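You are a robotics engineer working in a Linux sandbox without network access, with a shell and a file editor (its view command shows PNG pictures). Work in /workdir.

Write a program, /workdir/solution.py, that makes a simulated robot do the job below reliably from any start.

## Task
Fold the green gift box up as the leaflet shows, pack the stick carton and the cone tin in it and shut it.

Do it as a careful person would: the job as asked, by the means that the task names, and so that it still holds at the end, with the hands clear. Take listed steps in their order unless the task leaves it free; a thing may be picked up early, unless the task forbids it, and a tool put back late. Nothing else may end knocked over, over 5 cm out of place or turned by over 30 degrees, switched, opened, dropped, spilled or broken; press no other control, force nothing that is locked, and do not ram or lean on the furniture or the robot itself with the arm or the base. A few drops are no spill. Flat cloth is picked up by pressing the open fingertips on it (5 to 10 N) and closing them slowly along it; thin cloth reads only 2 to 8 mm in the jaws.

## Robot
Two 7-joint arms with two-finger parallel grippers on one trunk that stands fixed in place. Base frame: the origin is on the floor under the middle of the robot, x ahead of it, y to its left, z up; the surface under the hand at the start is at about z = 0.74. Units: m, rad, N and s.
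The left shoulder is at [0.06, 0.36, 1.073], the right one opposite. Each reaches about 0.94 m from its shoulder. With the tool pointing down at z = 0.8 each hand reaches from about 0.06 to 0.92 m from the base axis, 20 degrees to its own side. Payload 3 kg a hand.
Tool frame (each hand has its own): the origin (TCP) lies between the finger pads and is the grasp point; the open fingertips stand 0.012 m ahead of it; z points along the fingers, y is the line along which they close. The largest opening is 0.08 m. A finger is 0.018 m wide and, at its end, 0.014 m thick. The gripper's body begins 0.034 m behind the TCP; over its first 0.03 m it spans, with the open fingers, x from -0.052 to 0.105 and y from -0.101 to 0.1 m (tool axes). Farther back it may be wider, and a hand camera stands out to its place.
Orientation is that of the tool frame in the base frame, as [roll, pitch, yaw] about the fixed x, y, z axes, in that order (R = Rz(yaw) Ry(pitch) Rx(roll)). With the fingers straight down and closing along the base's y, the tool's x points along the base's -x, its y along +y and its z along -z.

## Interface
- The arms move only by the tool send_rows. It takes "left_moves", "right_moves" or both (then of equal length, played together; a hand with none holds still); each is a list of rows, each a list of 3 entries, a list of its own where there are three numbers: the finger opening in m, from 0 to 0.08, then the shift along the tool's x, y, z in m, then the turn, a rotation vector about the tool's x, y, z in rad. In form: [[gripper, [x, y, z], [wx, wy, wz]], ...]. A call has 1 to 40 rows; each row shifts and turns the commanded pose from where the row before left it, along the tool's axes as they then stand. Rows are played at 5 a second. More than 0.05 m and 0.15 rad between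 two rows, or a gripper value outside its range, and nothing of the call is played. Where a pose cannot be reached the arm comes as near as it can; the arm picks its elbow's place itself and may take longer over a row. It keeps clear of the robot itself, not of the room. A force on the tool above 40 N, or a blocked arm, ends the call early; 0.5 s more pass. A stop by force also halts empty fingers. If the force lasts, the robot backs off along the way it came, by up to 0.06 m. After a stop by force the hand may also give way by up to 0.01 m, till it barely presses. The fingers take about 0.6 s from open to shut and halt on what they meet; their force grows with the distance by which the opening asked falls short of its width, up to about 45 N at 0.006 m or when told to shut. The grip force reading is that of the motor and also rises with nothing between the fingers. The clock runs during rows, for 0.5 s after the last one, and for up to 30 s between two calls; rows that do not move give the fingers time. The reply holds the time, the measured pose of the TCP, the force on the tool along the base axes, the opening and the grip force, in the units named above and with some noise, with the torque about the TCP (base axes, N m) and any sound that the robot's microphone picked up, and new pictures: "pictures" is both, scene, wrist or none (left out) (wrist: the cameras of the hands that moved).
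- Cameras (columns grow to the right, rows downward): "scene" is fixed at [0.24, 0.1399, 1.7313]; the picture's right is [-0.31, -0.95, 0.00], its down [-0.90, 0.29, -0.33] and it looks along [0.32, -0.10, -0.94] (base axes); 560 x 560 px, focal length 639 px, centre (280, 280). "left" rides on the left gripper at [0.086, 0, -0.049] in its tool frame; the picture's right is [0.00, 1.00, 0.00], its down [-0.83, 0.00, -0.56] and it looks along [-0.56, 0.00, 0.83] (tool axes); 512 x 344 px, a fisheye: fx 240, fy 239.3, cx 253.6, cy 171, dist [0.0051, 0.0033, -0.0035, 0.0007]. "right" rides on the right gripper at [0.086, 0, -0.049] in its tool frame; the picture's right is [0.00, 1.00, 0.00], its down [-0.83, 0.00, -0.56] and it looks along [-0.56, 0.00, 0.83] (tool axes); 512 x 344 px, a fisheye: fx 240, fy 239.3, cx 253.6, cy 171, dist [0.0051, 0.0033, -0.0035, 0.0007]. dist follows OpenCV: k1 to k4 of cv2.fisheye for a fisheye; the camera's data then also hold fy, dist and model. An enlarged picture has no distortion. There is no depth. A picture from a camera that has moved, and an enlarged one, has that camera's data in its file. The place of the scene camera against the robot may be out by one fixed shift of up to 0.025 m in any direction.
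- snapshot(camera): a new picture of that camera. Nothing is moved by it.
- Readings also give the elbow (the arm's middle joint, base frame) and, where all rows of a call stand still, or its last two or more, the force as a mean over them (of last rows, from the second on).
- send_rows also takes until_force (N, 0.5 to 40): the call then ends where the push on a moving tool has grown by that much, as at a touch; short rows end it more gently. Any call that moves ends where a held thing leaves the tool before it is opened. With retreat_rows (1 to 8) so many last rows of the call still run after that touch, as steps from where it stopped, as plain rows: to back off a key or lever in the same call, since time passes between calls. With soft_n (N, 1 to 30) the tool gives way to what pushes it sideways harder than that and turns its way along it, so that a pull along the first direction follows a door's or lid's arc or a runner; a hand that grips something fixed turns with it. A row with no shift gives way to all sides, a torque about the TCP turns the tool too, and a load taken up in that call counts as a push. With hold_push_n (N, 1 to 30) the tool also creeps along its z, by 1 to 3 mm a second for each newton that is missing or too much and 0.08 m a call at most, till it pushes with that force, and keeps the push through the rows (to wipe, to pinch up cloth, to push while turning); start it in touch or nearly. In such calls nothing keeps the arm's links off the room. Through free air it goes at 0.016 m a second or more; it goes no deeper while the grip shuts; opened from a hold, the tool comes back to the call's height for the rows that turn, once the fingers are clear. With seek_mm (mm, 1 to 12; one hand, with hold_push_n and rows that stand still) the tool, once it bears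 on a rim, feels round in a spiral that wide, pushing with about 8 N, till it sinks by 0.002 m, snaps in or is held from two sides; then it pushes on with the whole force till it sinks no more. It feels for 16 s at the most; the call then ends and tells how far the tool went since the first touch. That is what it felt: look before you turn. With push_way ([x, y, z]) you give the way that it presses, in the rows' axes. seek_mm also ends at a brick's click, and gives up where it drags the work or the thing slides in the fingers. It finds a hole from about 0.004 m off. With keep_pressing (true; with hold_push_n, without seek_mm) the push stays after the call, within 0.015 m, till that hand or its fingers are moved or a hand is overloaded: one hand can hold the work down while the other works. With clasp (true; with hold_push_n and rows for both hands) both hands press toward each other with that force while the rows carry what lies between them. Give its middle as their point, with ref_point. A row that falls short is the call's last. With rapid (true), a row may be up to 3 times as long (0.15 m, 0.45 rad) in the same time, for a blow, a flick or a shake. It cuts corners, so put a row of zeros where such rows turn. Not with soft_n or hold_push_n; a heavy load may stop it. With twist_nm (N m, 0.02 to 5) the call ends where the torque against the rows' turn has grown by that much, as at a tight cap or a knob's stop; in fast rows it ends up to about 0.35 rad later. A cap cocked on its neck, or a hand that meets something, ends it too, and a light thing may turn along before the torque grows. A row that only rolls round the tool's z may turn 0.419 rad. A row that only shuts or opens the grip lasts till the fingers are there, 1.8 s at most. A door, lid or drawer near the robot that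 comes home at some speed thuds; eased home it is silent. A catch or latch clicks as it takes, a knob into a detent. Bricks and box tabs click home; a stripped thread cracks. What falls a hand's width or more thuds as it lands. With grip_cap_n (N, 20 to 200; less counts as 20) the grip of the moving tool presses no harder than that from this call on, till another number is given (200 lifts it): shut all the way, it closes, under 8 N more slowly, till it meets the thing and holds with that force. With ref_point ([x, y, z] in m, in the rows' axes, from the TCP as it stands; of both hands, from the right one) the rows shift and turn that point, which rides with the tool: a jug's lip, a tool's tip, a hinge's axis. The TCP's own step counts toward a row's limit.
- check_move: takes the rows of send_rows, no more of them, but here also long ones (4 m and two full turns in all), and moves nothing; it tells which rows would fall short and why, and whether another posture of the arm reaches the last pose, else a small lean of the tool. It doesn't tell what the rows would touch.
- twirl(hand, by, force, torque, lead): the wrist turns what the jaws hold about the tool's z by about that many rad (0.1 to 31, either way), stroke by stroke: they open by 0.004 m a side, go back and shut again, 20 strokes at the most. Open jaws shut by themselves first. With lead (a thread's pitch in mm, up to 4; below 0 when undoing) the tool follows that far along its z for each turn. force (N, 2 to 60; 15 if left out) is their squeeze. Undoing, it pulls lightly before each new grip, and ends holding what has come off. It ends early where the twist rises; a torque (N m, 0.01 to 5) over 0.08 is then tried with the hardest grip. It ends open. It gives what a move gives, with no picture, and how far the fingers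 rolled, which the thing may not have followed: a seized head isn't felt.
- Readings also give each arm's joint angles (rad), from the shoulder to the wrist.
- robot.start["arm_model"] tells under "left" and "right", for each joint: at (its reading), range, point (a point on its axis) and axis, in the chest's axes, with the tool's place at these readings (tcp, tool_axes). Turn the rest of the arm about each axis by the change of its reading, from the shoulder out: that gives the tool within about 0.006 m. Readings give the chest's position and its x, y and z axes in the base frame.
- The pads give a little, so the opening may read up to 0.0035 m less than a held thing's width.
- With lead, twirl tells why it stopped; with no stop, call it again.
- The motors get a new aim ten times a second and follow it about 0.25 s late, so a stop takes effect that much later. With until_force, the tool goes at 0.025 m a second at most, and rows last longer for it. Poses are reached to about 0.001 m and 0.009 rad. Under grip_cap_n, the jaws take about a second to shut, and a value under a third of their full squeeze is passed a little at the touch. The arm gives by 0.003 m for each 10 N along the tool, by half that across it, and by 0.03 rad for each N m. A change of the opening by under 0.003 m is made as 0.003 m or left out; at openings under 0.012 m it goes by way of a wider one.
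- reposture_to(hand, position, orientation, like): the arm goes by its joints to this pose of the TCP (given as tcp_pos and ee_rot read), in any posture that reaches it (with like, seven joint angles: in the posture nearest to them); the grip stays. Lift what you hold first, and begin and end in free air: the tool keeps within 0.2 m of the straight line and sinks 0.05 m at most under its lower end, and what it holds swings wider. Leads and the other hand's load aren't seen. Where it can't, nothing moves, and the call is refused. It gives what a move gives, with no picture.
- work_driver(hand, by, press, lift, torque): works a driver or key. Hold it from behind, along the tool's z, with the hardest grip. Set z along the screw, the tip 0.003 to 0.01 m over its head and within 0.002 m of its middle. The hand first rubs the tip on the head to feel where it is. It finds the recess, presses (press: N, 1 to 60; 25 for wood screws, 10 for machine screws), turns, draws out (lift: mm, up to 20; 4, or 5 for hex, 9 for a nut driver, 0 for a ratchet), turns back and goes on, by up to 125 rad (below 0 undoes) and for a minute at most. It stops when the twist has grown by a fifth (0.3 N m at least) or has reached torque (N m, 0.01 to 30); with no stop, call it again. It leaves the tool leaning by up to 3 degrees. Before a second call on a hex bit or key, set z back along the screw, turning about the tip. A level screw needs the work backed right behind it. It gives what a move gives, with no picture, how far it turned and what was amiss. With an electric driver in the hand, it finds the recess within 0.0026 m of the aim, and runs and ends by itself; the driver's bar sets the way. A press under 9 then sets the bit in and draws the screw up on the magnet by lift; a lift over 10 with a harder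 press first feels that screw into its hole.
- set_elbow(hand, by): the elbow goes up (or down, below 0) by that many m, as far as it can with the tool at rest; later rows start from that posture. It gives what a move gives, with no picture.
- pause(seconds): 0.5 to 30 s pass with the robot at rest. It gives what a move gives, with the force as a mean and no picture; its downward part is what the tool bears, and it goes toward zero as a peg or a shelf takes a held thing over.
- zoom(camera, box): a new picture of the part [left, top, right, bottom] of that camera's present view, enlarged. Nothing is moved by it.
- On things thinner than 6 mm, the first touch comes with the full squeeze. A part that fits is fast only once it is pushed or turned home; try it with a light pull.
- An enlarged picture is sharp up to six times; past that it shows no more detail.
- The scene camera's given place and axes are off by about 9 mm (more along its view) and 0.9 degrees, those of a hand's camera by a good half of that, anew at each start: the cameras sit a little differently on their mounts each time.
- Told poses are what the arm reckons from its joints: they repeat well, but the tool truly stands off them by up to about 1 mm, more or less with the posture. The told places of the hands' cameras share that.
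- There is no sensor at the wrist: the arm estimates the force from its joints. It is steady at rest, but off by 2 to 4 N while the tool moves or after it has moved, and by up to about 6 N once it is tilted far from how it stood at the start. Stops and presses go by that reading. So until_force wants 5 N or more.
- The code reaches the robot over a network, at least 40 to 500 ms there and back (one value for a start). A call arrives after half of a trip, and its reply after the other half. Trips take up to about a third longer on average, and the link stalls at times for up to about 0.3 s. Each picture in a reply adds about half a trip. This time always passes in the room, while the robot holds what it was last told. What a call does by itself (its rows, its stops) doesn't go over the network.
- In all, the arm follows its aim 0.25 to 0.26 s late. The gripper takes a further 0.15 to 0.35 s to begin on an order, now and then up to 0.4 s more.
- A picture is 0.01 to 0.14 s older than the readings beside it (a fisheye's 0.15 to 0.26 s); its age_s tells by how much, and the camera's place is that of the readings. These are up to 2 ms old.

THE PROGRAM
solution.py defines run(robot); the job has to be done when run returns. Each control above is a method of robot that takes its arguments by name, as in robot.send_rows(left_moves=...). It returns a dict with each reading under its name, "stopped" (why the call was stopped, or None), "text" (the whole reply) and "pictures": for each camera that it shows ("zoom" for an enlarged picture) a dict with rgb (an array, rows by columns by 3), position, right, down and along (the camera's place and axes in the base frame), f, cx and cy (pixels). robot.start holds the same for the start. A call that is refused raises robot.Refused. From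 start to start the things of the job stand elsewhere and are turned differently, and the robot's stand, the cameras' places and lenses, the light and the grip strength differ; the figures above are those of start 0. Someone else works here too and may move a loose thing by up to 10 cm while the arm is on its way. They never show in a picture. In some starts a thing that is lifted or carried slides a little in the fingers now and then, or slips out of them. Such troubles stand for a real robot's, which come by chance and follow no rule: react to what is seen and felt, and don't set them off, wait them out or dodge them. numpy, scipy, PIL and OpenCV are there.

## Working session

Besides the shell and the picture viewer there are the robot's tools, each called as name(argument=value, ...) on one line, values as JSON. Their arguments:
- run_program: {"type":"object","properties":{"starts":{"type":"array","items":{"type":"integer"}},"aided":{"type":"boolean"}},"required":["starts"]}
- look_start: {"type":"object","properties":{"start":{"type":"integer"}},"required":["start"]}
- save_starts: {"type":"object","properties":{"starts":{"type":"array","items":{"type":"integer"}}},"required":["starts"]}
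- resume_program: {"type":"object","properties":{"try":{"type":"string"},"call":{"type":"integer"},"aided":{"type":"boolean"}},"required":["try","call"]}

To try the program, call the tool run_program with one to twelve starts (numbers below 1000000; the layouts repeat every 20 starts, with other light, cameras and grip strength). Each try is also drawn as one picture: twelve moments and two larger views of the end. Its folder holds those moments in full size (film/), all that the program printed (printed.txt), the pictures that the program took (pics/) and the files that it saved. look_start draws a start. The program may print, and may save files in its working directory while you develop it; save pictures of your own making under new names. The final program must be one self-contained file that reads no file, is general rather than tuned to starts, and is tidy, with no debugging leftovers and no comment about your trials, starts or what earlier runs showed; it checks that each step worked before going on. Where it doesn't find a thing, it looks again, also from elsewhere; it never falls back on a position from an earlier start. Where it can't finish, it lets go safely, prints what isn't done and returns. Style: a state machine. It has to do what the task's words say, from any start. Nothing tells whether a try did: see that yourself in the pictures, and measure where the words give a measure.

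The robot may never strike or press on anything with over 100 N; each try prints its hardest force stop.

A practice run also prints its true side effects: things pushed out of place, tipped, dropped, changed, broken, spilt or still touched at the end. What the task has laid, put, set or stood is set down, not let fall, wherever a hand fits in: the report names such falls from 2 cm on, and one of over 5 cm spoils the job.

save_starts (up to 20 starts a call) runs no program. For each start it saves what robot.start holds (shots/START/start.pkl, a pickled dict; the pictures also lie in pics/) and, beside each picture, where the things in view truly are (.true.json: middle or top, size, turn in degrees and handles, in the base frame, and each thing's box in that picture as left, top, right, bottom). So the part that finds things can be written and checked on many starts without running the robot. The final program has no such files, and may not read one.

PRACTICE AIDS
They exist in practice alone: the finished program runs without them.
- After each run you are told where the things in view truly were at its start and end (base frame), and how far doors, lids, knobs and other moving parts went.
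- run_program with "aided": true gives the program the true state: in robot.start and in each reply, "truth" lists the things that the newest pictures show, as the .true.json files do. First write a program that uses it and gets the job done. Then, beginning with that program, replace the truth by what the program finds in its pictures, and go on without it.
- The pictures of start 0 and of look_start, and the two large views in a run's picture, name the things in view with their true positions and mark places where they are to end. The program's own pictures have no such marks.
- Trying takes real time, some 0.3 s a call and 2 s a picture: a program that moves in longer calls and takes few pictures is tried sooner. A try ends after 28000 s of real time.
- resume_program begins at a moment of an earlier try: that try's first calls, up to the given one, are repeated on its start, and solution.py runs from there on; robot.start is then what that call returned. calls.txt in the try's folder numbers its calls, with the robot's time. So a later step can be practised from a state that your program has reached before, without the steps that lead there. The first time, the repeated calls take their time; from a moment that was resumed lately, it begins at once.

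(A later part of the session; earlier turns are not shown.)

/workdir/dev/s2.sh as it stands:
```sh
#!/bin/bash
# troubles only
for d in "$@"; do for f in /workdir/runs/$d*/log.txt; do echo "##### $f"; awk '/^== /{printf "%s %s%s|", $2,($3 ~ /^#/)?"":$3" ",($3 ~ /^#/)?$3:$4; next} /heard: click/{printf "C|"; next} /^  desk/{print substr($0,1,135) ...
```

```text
truly, at the start (base frame, m): green gift box middle [0.448, 0.072, 0.741], turned -85.0 degrees; stick carton middle [0.54, 0.356, 0.749], turned -57.0 degrees; green gift box inside top [0.452, 0.072, 0.743], turned -85.0 degrees; cone tin middle [0.543, -0.303, 0.749], turned 52.0 degrees; green gift box right inner wall middle [0.465, -0.134, 0.741], turned to 0.0 degrees (shut 90.0, open 0.0); green gift box right wall top middle [0.462, -0.101, 0.741], turned to 0.0 degrees (shut 90.0, open 0.0); green gift box right back ear middle [0.544, -0.051, 0.741], turned to 0.0 degrees (shut 90.0, open 0.0); green gift box right outer wall middle [0.46, -0.067, 0.741], turned to -0.0 degrees (shut 90.0, open 0.0); green gift box right lid wing middle [0.631, -0.033, 0.741], turned to 0.0 degrees (shut 90.0, open 0.0); green gift box right front ear middle [0.374, -0.065, 0.741], turned to -0.0 degrees (shut 90.0, open 0.0); green gift box left inner wall middle [0.432, 0.277, 0.741], turned to 0.0 degrees (shut 90.0, open 0.0); green gift box left wall top middle [0.434, 0.244, 0.741], turned to 0.0 degrees (shut 90.0, open 0.0); green gift box back wall middle [0.535, 0.079, 0.741], turned to -0.0 degrees (shut 90.0, open 0.0); green gift box left outer wall middle [0.437, 0.21, 0.741], turned to -0.0 degrees (shut 90.0, open 0.0); green gift box left back ear middle [0.523, 0.208, 0.741], turned to 0.0 degrees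 (shut 90.0, open 0.0); green gift box lid middle [0.62, 0.086, 0.741], turned to -0.0 degrees (shut 90.0, open 0.0)
truly, at the end (base frame, m): green gift box right wall top middle [0.48, -0.047, 0.803], turned to 89.1 degrees (shut 90.0, open 0.0); green gift box left wall top middle [0.475, 0.164, 0.803], turned to 88.7 degrees (shut 90.0, open 0.0); green gift box right outer wall middle [0.48, -0.05, 0.772], turned to 89.5 degrees (shut 90.0, open 0.0); green gift box left outer wall middle [0.475, 0.167, 0.772], turned to 89.5 degrees (shut 90.0, open 0.0); green gift box right inner wall middle [0.48, -0.043, 0.773], turned to 90.2 degrees (shut 90.0, open 0.0); green gift box left inner wall middle [0.476, 0.16, 0.773], turned to 90.7 degrees (shut 90.0, open 0.0); green gift box lid middle [0.478, 0.058, 0.8], turned to 91.1 degrees (shut 90.0, open 0.0); green gift box front wall middle [0.421, 0.057, 0.772], turned to 89.2 degrees (shut 90.0, open 0.0)
truly, parts that move: green gift box right inner wall turns from 90 (shut) to 0 (open) degrees: 0 at the start, 0 to 107.8 on the way, 90.2 at the end; green gift box right wall top turns from 90 (shut) to 0 (open) degrees: 0 at the start, 0 to 99.1 on the way, 89.1 at the end; green gift box right back ear turns from 90 (shut) to 0 (open) degrees: 0 at the start, -18.9 to 90 on the way, 89.5 at the end; green gift box right outer wall turns from 90 (shut) to 0 (open) degrees: -0 at the start, -0 to 90.4 on the way, 89.5 at the end; green gift box right lid wing turns from 90 (shut) to 0 (open) degrees: 0 at the start, 0 to 164.4 on the way, 96.1 at the end; green gift box right front ear turns from 90 (shut) to 0 (open) degrees: -0 at the start, -45.9 to 90 on the way, 89.5 at the end; green gift box left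 inner wall turns from 90 (shut) to 0 (open) degrees: 0 at the start, 0 to 109.1 on the way, 90.7 at the end; green gift box left wall top turns from 90 (shut) to 0 (open) degrees: 0 at the start, -0.5 to 98.7 on the way, 88.7 at the end

start 46: the program ran to its end; ended at 682 s after 316 calls; force stops 0; side effects: none; picture: runs/111_start46/film.png
truly, at the start (base frame, m): green gift box middle [0.43, 0.113, 0.741], turned -69.0 degrees; stick carton middle [0.503, 0.465, 0.749], turned 117.0 degrees; green gift box inside top [0.434, 0.114, 0.743], turned -69.0 degrees; cone tin middle [0.462, -0.271, 0.749], turned -82.0 degrees; green gift box left lid wing middle [0.548, 0.287, 0.741], turned to 0.0 degrees (shut 90.0, open 0.0); green gift box left back ear middle [0.463, 0.265, 0.741], turned to 0.0 degrees (shut 90.0, open 0.0); green gift box right inner wall middle [0.506, -0.079, 0.741], turned to 0.0 degrees (shut 90.0, open 0.0); green gift box left inner wall middle [0.355, 0.305, 0.741], turned to 0.0 degrees (shut 90.0, open 0.0); green gift box left wall top middle [0.367, 0.274, 0.741], turned to 0.0 degrees (shut 90.0, open 0.0); green gift box right wall top middle [0.494, -0.048, 0.741], turned to 0.0 degrees (shut 90.0, open 0.0); green gift box right back ear middle [0.558, 0.023, 0.741], turned to 0.0 degrees (shut 90.0, open 0.0); green gift box left outer wall middle [0.38, 0.242, 0.741], turned to -0.0 degrees (shut 90.0, open 0.0); green gift box right outer wall middle [0.481, -0.017, 0.741], turned to -0.0 degrees (shut 90.0, open 0.0); green gift box right lid wing middle [0.635, 0.065, 0.741], turned to 0.0 degrees (shut 90.0, open 0.0); green gift box lid middle [0.591, 0.176, 0.741], turned to -0.0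 degrees (shut 90.0, open 0.0); leaflet middle [0.83, 0.076, 0.873], turned -91.0 degrees
truly, at the end (base frame, m): green gift box right wall top middle [0.484, -0.047, 0.803], turned to 87.6 degrees (shut 90.0, open 0.0); green gift box left wall top middle [0.477, 0.163, 0.803], turned to 86.4 degrees (shut 90.0, open 0.0); green gift box right outer wall middle [0.484, -0.05, 0.772], turned to 89.5 degrees (shut 90.0, open 0.0); green gift box left outer wall middle [0.477, 0.167, 0.772], turned to 89.6 degrees (shut 90.0, open 0.0); green gift box right inner wall middle [0.484, -0.043, 0.773], turned to 91.7 degrees (shut 90.0, open 0.0); green gift box left inner wall middle [0.478, 0.159, 0.773], turned to 92.9 degrees (shut 90.0, open 0.0); green gift box lid middle [0.481, 0.058, 0.8], turned to 91.1 degrees (shut 90.0, open 0.0); green gift box front wall middle [0.424, 0.056, 0.772], turned to 89.2 degrees (shut 90.0, open 0.0); green gift box tuck flap middle [0.427, 0.056, 0.771], turned to 88.4 degrees (shut 90.0, open 0.0); green gift box back wall middle [0.536, 0.06, 0.772], turned to 91.2 degrees (shut 90.0, open 0.0)
truly, parts that move: green gift box left lid wing turns from 90 (shut) to 0 (open) degrees: 0 at the start, 0 to 164.4 on the way, 95.9 at the end; green gift box left back ear turns from 90 (shut) to 0 (open) degrees: 0 at the start, -20.5 to 90 on the way, 89.5 at the end; green gift box right inner wall turns from 90 (shut) to 0 (open) degrees: 0 at the start, 0 to 109.1 on the way, 91.7 at the end; green gift box left inner wall turns from 90 (shut) to 0 (open) degrees: 0 at the start, 0 to 111.9 on the way, 92.9 at the end; green gift box left wall top turns from 90 (shut) to 0 (open) degrees: 0 at the start, -0.5 to 98.9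 on the way, 86.4 at the end; green gift box right wall top turns from 90 (shut) to 0 (open) degrees: 0 at the start, 0 to 99 on the way, 87.6 at the end; green gift box right back ear turns from 90 (shut) to 0 (open) degrees: 0 at the start, -20.5 to 90.1 on the way, 89.5 at the end; green gift box left outer wall turns from 90 (shut) to 0 (open) degrees: -0 at the start, -0 to 90.4 on the way, 89.6 at the end

start 56: the program ran to its end; ended at 747 s after 303 calls; force stops 3, the hardest at 40 N; side effects: stick carton was let fall 3 cm into its place; picture: runs/111_start56/film.png
truly, at the start (base frame, m): green gift box middle [0.51, -0.069, 0.741], turned 120.0 degrees; stick carton middle [0.38, 0.267, 0.749], turned 148.0 degrees; green gift box inside top [0.506, -0.071, 0.743], turned 120.0 degrees; cone tin middle [0.474, -0.43, 0.749], turned 76.0 degrees; green gift box right front ear middle [0.519, 0.086, 0.741], turned to -0.0 degrees (shut 90.0, open 0.0); green gift box left lid wing middle [0.42, -0.259, 0.741], turned to 0.0 degrees (shut 90.0, open 0.0); green gift box left back ear middle [0.501, -0.224, 0.741], turned to 0.0 degrees (shut 90.0, open 0.0); green gift box right inner wall middle [0.406, 0.109, 0.741], turned to 0.0 degrees (shut 90.0, open 0.0); green gift box right wall top middle [0.423, 0.08, 0.741], turned to 0.0 degrees (shut 90.0, open 0.0); green gift box right outer wall middle [0.44, 0.051, 0.741], turned to -0.0 degrees (shut 90.0, open 0.0); green gift box left outer wall middle [0.58, -0.189, 0.741], turned to -0.0 degrees (shut 90.0, open 0.0); green gift box front wall middle [0.585, -0.025, 0.741], turned to 0.0 degrees (shut 90.0, open 0.0); green gift box lid middle [0.361, -0.156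, 0.741], turned to -0.0 degrees (shut 90.0, open 0.0); green gift box left wall top middle [0.597, -0.218, 0.741], turned to 0.0 degrees (shut 90.0, open 0.0); green gift box back wall middle [0.434, -0.113, 0.741], turned to -0.0 degrees (shut 90.0, open 0.0); green gift box left inner wall middle [0.613, -0.247, 0.741], turned to 0.0 degrees (shut 90.0, open 0.0)
truly, at the end (base frame, m): green gift box right wall top middle [0.485, -0.047, 0.803], turned to 88.5 degrees (shut 90.0, open 0.0); green gift box left wall top middle [0.479, 0.163, 0.803], turned to 88.4 degrees (shut 90.0, open 0.0); green gift box right outer wall middle [0.485, -0.051, 0.772], turned to 89.5 degrees (shut 90.0, open 0.0); green gift box right inner wall middle [0.485, -0.044, 0.773], turned to 90.8 degrees (shut 90.0, open 0.0); green gift box left outer wall middle [0.479, 0.166, 0.772], turned to 89.5 degrees (shut 90.0, open 0.0); green gift box left inner wall middle [0.48, 0.159, 0.773], turned to 90.9 degrees (shut 90.0, open 0.0); green gift box lid middle [0.483, 0.058, 0.8], turned to 91.3 degrees (shut 90.0, open 0.0); green gift box front wall middle [0.425, 0.056, 0.772], turned to 89.3 degrees (shut 90.0, open 0.0); green gift box tuck flap middle [0.428, 0.056, 0.771], turned to 88.3 degrees (shut 90.0, open 0.0); green gift box back wall middle [0.538, 0.059, 0.772], turned to 91.1 degrees (shut 90.0, open 0.0); leaflet middle [0.821, -0.119, 0.873], turned -89.0 degrees; folded orange t-shirt middle [0.469, 0.722, 0.791], turned -90.0 degrees
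truly, parts that move: green gift box right front ear turns from 90 (shut) to 0 (open) degrees: -0 at the start, -49.7 to 90 on the way, 89.5 at the end; green gift box left lid wing turns from 90 (shut) to 0 (open) degrees: 0 at the start, 0 to 161.9 on the way, 95.3 at the end; green gift box left back ear turns from 90 (shut) to 0 (open) degrees: 0 at the start, -19.5 to 89.8 on the way, 89.5 at the end; green gift box right inner wall turns from 90 (shut) to 0 (open) degrees: 0 at the start, 0 to 111.1 on the way, 90.8 at the end; green gift box right wall top turns from 90 (shut) to 0 (open) degrees: 0 at the start, 0 to 99.1 on the way, 88.5 at the end; green gift box right outer wall turns from 90 (shut) to 0 (open) degrees: -0 at the start, -0 to 90.4 on the way, 89.5 at the end; green gift box left outer wall turns from 90 (shut) to 0 (open) degrees: -0 at the start, -0 to 90.4 on the way, 89.5 at the end; green gift box front wall turns from 90 (shut) to 0 (open) degrees: 0 at the start, -0.1 to 152.2 on the way, 89.3 at the end
```

```bash
cd /workdir && W=260 dev/s2.sh 111 | grep -v "^  desk" | cut -c1-260 | head -150
```

```text
##### /workdir/runs/111_start40/log.txt
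survey #0|align #12|  desk [ 297. -636.  786.  -87.] card [413.7 -53.2 -82.3] {'stick carton': (array([609., 272.]), 76), 'cone tin': (array([ 666., -219.]
crease #31|front wall #48|back wall #68|right ears #89|left ears #110|left side #129|C|right side #159|C|tin #181|carton #192|inspection #203| cone tin [ 44.9 -18.7] 44 true | stick carton [ 2.6 19.8] 11 tru|right wing #207|left wing #220|tuck flap #234|lid #2
END
##### /workdir/runs/111_start41/log.txt
survey #0|align #12|  desk [ 345.  -633.   828.    28.5] card [ 552.8 -129.    34.7] {'stick carton': (array([481., 325.]), 52), 'cone tin': (array([ 446.,
  NOTE #28 54s stopped in row 6 (right hand):  at 40 N l[ 0.3  0.7  0.2  1.9 -0.2  0.5 -0.3] r[ 0.7  0.4 -0.   2.7  0.1  0.1 -1.5]
align #34|align #45|crease #54|front wall #71|back wall #91|right ears #113|left ears #133|left side #153|C|right side #175|C|tin #196|carton #207|
  at pack_carton:1657 > pick:1215
  #215 true {} {}
carton: the fingers missed the stick carton
inspection #221|carton #229|inspection #244| cone tin [ 43.5 -20.6] -45 true| stick carton [-0.2 20.9] 12 tru|right wing #248|left wing #262|tuck flap #276|lid #289|
END
##### /workdir/runs/111_start43/log.txt
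survey #0|align #12|  desk [ 249. -639.  726.  -24.] card [414.5  22.4 -92.5] {'stick carton': (array([449., 380.]), 72), 'cone tin': (array([ 604., -231.]
crease #32|front wall #49|
  NOTE #62 101s stopped in row 3 (right hand):  at 40 N l[ 0.6  0.4  0.3  2.6 -0.9  0.2  1.8] r[ 0.5  0.6  0.2  2.1  0.3  0.8 -2.6]
back wall #70|right ears #89|left ears #110|left side #129|C|right side #151|C|tin #171|carton #183|inspection #194| cone tin [ 45.5 -21.8] 42 true | stick carton [ 3.3 20.4] 8 true|right wing #198|left wing #211|tuck flap #225|lid #238|
END
##### /workdir/runs/111_start45/log.txt
survey #0|align #12|  desk [ 396.  -585.   861.    85.5] card [ 584.1   51.1 -142. ] {'stick carton': (array([647., 311.]), -49), 'cone tin': (array([ 582.
crease #33|front wall #50|back wall #70|right ears #90|left ears #110|
  NOTE #122 266s stopped in row 11 (left hand): the arm was blocked (arm near the other arm); the commanded pose is now the measured one l[-0.4  0.1  1.   2.8  1.1  0.  -0.8] r[ 0.5  0.5  0.4  2.4  1.   0.1 -1.8]
  at ears:1539 > move:771
  #125 true {} {}
left ears: a hand met something
left ears #133|left side #148|C|right side #169|C|tin #189|carton #201|inspection #212| cone tin [ 45.6 -22.9] -48 true| stick carton [ 2.5 19.4] 11 tru|right wing #216|left wing #229|tuck flap #243|lid #255|
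END
##### /workdir/runs/111_start46/log.txt
survey #0|align #12|  desk [ 246.  -537.   738.    76.5] card [430.5 111.8 -68.5] {'stick carton': (array([503., 462.]), -63), 'cone tin': (array([ 462., -
  at align:1352 > clear_room:1340 > park:1256 > set_down:1230 > move:769
  #21 true {} {}
align: an item slipped from the fingers
align #27|crease #63|front wall #80|back wall #100|right ears #119|left ears #140|left side #159|
  at side:1633
  #189 true {} {}
left side: the left side did not lock
left side #194|C|right side #212|C|tin #237|carton #248|inspection #259| cone tin [ 41.6 -21.4] -46 true| stick carton [-0.1 20.3] 11 tru|right wing #263|left wing #276|tuck flap #290|lid #303|
END
##### /workdir/runs/111_start47/log.txt
survey #0|align #12|  desk [ 396. -684.  864.  -42.] card [ 545.5 -105.4  -77.4] {'stick carton': (array([548., 312.]), 63), 'cone tin': (array([ 494., -34
crease #42|front wall #59|back wall #79|right ears #98|left ears #118|left side #138|C|right side #161|C|tin #182|carton #193|inspection #204| cone tin [ 42.1 -22.3] 45 true | stick carton [ 0.3 21.9] 9 true|right wing #208|left wing #221|tuck flap #235|lid #2
END
##### /workdir/runs/111_start48/log.txt
survey #0|align #12|  desk [ 348.  -588.   828.    -7.5] card [ 482.5   51.  -114.6] {'stick carton': (array([523., 372.]), -28), 'cone tin': (array([ 552.
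align #42|align #52|crease #62|front wall #79|back wall #99|right ears #119|left ears #139|left side #159|C|right side #180|C|tin #202|carton #213|
  at pack_carton:1657 > pick:1215
  #221 true {} {}
carton: the fingers missed the stick carton
inspection #227|carton #235|inspection #250| cone tin [ 43.3 -19.6] 46 true | stick carton [-0.1 21.9] 12 tru|right wing #254|left wing #267|tuck flap #281|lid #294|
END
##### /workdir/runs/111_start53/log.txt
survey #0|align #12|  desk [ 348.  -684.   846.   -85.5] card [ 491.9 -101.7  145.5] {'stick carton': (array([448., 282.]), 26), 'cone tin': (array([ 638.,
align #32|align #44|crease #54|front wall #71|back wall #91|right ears #111|left ears #131|left side #151|C|right side #172|C|tin #194|carton #205|inspection #216| cone tin [ 42.1 -19.8] -45 true| stick carton [ 1.  19.6] 13 tru|right wing #220|left wing #233|
END
##### /workdir/runs/111_start55/log.txt
survey #0|align #12|  desk [ 348. -585.  816.  135.] card [447.7  72.1 -85.3] {'stick carton': (array([538., 356.]), -57), 'cone tin': (array([ 541., -302.
align #41|
  NOTE #46 79s stopped in row 8 (right hand):  at 40 N l[ 0.3  0.6  0.1  2.2 -0.2  0.4  0.5] r[ 0.4  0.5 -0.1  2.3  0.1  0.3  0.3]
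align #51|crease #61|front wall #78|back wall #98|right ears #117|left ears #137|left side #156|C|right side #177|C|tin #198|carton #209|inspection #220| cone tin [ 45.2 -20.7] 44 true | stick carton [ 0.5 22.1] 10 tru|right wing #224|left wing #237|tuck flap 
END
##### /workdir/runs/111_start56/log.txt
survey #0|align #12|  desk [ 249.  -684.   720.  -121.5] card [510.1 -68.8 120.2] {'stick carton': (array([380., 267.]), -32), 'cone tin': (array([ 474., -
  NOTE #28 58s stopped in row 6 (left hand):  at 40 N l[ 1.   0.4 -0.   2.5  0.   0.2 -1.7] r[ 0.3  0.4 -0.   2.6  0.1  0.1 -0.4]
align #35|
  NOTE #41 93s stopped in row 19 (right hand):  at 40 N l[ 0.5  0.8  0.   1.8 -0.1  0.6 -0.4] r[ 0.4  0.4  0.2  2.6 -0.5  0.1 -1.1]
align #46|crease #56|
  NOTE #69 148s stopped in row 5 (left hand):  at 40 N l[ 0.8  0.4  0.2  2.6 -0.5  0.2  1.4] r[ 0.2  0.7  0.5  2.  -0.1  0.8 -2.4]
front wall #74|back wall #94|right ears #114|left ears #135|left side #154|C|right side #175|C|tin #197|carton #209|
  at pack_carton:1661 > move:769
  #218 true {} {}
carton: an item slipped from the fingers
inspection #224|carton #232|inspection #247| cone tin [ 42.7 -19.2] -46 true| stick carton [ 0.3 19.7] 13 tru|right wing #251|left wing #264|tuck flap #278|lid #291|
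END
##### /workdir/runs/111_start57/log.txt
survey #0|align #12|  desk [ 249. -534.  714.  111.] card [419.   86.4 -81.1] {'stick carton': (array([469., 406.]), 9), 'cone tin': (array([ 505., -206.])
  NOTE #39 67s stopped in row 5 (right hand):  at 40 N l[ 0.3  0.5 -0.   2.4  0.1  0.2  0.3] r[ 0.5  0.7  0.1  2.  -0.1  0.5  0.5]
align #43|crease #52|
  NOTE #65 111s stopped in row 4 (left hand):  at 40 N l[ 0.6  0.4  0.3  2.6 -0.7  0.2  1.6] r[ 0.3  0.7  0.4  2.   0.   0.8 -2.5]
front wall #71|
  NOTE #81 138s stopped in row 7 (left hand):  at 40 N l[ 0.7  0.4  0.2  2.6 -0.6  0.2  1.5] r[ 0.3  0.6  0.4  2.2  0.1  0.7 -2.5]
back wall #92|right ears #112|left ears #133|
  NOTE #145 313s stopped in row 11 (left hand): the arm was blocked (arm near the other arm); the commanded pose is now the measured one l[-0.4  0.2  1.1  2.8  1.1 -0.  -0.8] r[ 0.5  0.5  0.4  2.4  1.1  0.1 -1.8]
  at ears:1539 > move:771
  #148 true {} {}
left ears: a hand met something
left ears #156|left side #172|C|right side #193|C|tin #216|carton #227|inspection #238| cone tin [ 45.6 -17.4] 44 true | stick carton [ 2.9 23. ] 10 tru|right wing #246|left wing #259|tuck flap #273|lid #286|
END
##### /workdir/runs/111_start59/log.txt
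survey #0|
  NOTE #1 2s head pan, tilt: [-0.124, 1.077]
  NOTE #4 11s head pan, tilt: [-0.124, 1.077]
  NOTE #7 14s head pan, tilt: [-0.124, 1.077]
  NOTE #10 18s head pan, tilt: [-0.124, 1.077]
align #12|  desk [ 249. -735.  714. -192.] card [ 400.  -111.5  -91.4] {'stick carton': (array([491., 247.]), -62), 'cone tin': (array([ 500., -4
  NOTE #13 25s head pan, tilt: [-0.124, 1.077]
  NOTE #15 26s head pan, tilt: [-0.124, 1.077]
  NOTE #16 28s head pan, tilt: [-0.124, 1.077]
  NOTE #17 32s head pan, tilt: [-0.124, 1.077]
  NOTE #18 35s head pan, tilt: [-0.124, 1.077]
  NOTE #19 37s head pan, tilt: [-0.124, 1.077]
  NOTE #20 38s head pan, tilt: [-0.124, 1.077]
  NOTE #22 41s head pan, tilt: [-0.124, 1.077]
  NOTE #23 44s head pan, tilt: [-0.124, 1.077]
  NOTE #26 46s head pan, tilt: [-0.124, 1.077]
  NOTE #27 48s head pan, tilt: [-0.124, 1.077]
  NOTE #28 53s head pan, tilt: [-0.124, 1.077]
  NOTE #31 57s head pan, tilt: [-0.124, 1.077]
align #31|
  NOTE #32 60s head pan, tilt: [-0.124, 1.077]
  NOTE #35 62s head pan, tilt: [-0.124, 1.077]
  NOTE #36 65s head pan, tilt: [-0.124, 1.077]
  NOTE #37 69s head pan, tilt: [-0.124, 1.077]
  NOTE #40 73s head pan, tilt: [-0.124, 1.077]
crease #40|
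  NOTE #43 76s head pan, tilt: [-0.124, 1.077]
  NOTE #44 79s head pan, tilt: [-0.124, 1.077]
  NOTE #47 83s head pan, tilt: [-0.124, 1.077]
  NOTE #48 84s head pan, tilt: [-0.124, 1.077]
  NOTE #50 85s head pan, tilt: [-0.124, 1.077]
  NOTE #51 88s head pan, tilt: [-0.124, 1.077]
  NOTE #52 88s head pan, tilt: [-0.124, 1.077]
  NOTE #53 90s head pan, tilt: [-0.124, 1.077]
  NOTE #54 98s head pan, tilt: [-0.124, 1.077]
  NOTE #55 99s head pan, tilt: [-0.124, 1.077]
front wall #57|
  NOTE #58 101s head pan, tilt: [-0.124, 1.077]
  NOTE #61 105s head pan, tilt: [-0.124, 1.077]
  NOTE #62 106s head pan, tilt: [-0.124, 1.077]
  NOTE #64 107s head pan, tilt: [-0.124, 1.077]
  NOTE #65 110s head pan, tilt: [-0.124, 1.077]
  NOTE #66 111s head pan, tilt: [-0.124, 1.077]
  NOTE #67 113s head pan, tilt: [-0.124, 1.077]
  NOTE #68 118s head pan, tilt: [-0.124, 1.077]
  NOTE #69 118s head pan, tilt: [-0.124, 1.077]
  NOTE #70 120s head pan, tilt: [-0.124, 1.077]
  NOTE #71 123s head pan, tilt: [-0.124, 1.077]
  NOTE #72 129s head pan, tilt: [-0.124, 1.077]
  NOTE #73 150s pause head pan, tilt: [-0.124, 1.077]
  NOTE #74 153s head pan, tilt: [-0.124, 1.077]
  NOTE #77 156s head pan, tilt: [-0.124, 1.077]
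back wall #77|
  NOTE #78 159s head pan, tilt: [-0.124, 1.077]
  NOTE #79 162s reposture_to head pan, tilt: [-0.124, 1.077]
  NOTE #80 164s head pan, tilt: [-0.124, 1.077]
  NOTE #83 165s head pan, tilt: [-0.124, 1.077]
  NOTE #84 168s head pan, tilt: [-0.124, 1.077]
  NOTE #87 171s head pan, tilt: [-0.124, 1.077]
  NOTE #88 179s head pan, tilt: [-0.124, 1.077]
  NOTE #89 182s head pan, tilt: [-0.124, 1.077]
```

```bash
cd /workdir && W=400 dev/s2.sh 111_start59 | grep -v "head pan" | cut -c1-400; for d in runs/111_*; do echo $d; tail -3 $d/printed.txt | cut -c1-200; done; wc -l src/*.py; cat dev/s2.sh
```

```text
##### /workdir/runs/111_start59/log.txt
survey #0|
align #12|  desk [ 249. -735.  714. -192.] card [ 400.  -111.5  -91.4] {'stick carton': (array([491., 247.]), -62), 'cone tin': (array([ 500., -4
align #31|
crease #40|
front wall #57|
back wall #77|
right ears #96|
left ears #116|
  at ears:1539 > move:771
  #131 true {} {}
left ears: a hand met something
left ears #139|
left side #155|
C|
right side #181|
C|
tin #202|
carton #214|
inspection #225|
 cone tin [ 43.1 -18.7] 44 true | stick carton [-0.6 19.6] 14 tru|right wing #229|
left wing #242|
tuck flap #256|
lid #269|
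END
runs/111_start40
runs/111_start41
runs/111_start43
runs/111_start45
runs/111_start46
runs/111_start47
runs/111_start48
runs/111_start53
runs/111_start55
runs/111_start56
runs/111_start57
runs/111_start59
  213 src/p1_geom.py
  290 src/p2_vision.py
  158 src/p2b_things.py
  146 src/p3_arms.py
  193 src/p4_poses.py
  270 src/p5_job.py
  562 src/p6_steps.py
 1832 total
#!/bin/bash
# troubles only
for d in "$@"; do for f in /workdir/runs/$d*/log.txt; do echo "##### $f"; awk '/^== /{printf "%s %s%s|", $2,($3 ~ /^#/)?"":$3" ",($3 ~ /^#/)?$3:$4; next} /heard: click/{printf "C|"; next} /^  desk/{print substr($0,1,135); next} /^  look/{ if ($0 !~ /LOST/ && $5+0>=0.8) next } /^  packed/{printf "%s|",substr($0,9,32); next} /left the tool/{next} {print "\n" $0}' $f | grep -v 'hardest press' | sed -e 's/ (the readings are from after the stop); the commanded pose is now the measured one//' -e 's/cpu [0-9.]* //' -e 's/the force on the tool passed its limit//' -e 's/send_rows //' | cut -c1-${W:-420} | grep -v '^$'; done; done
```

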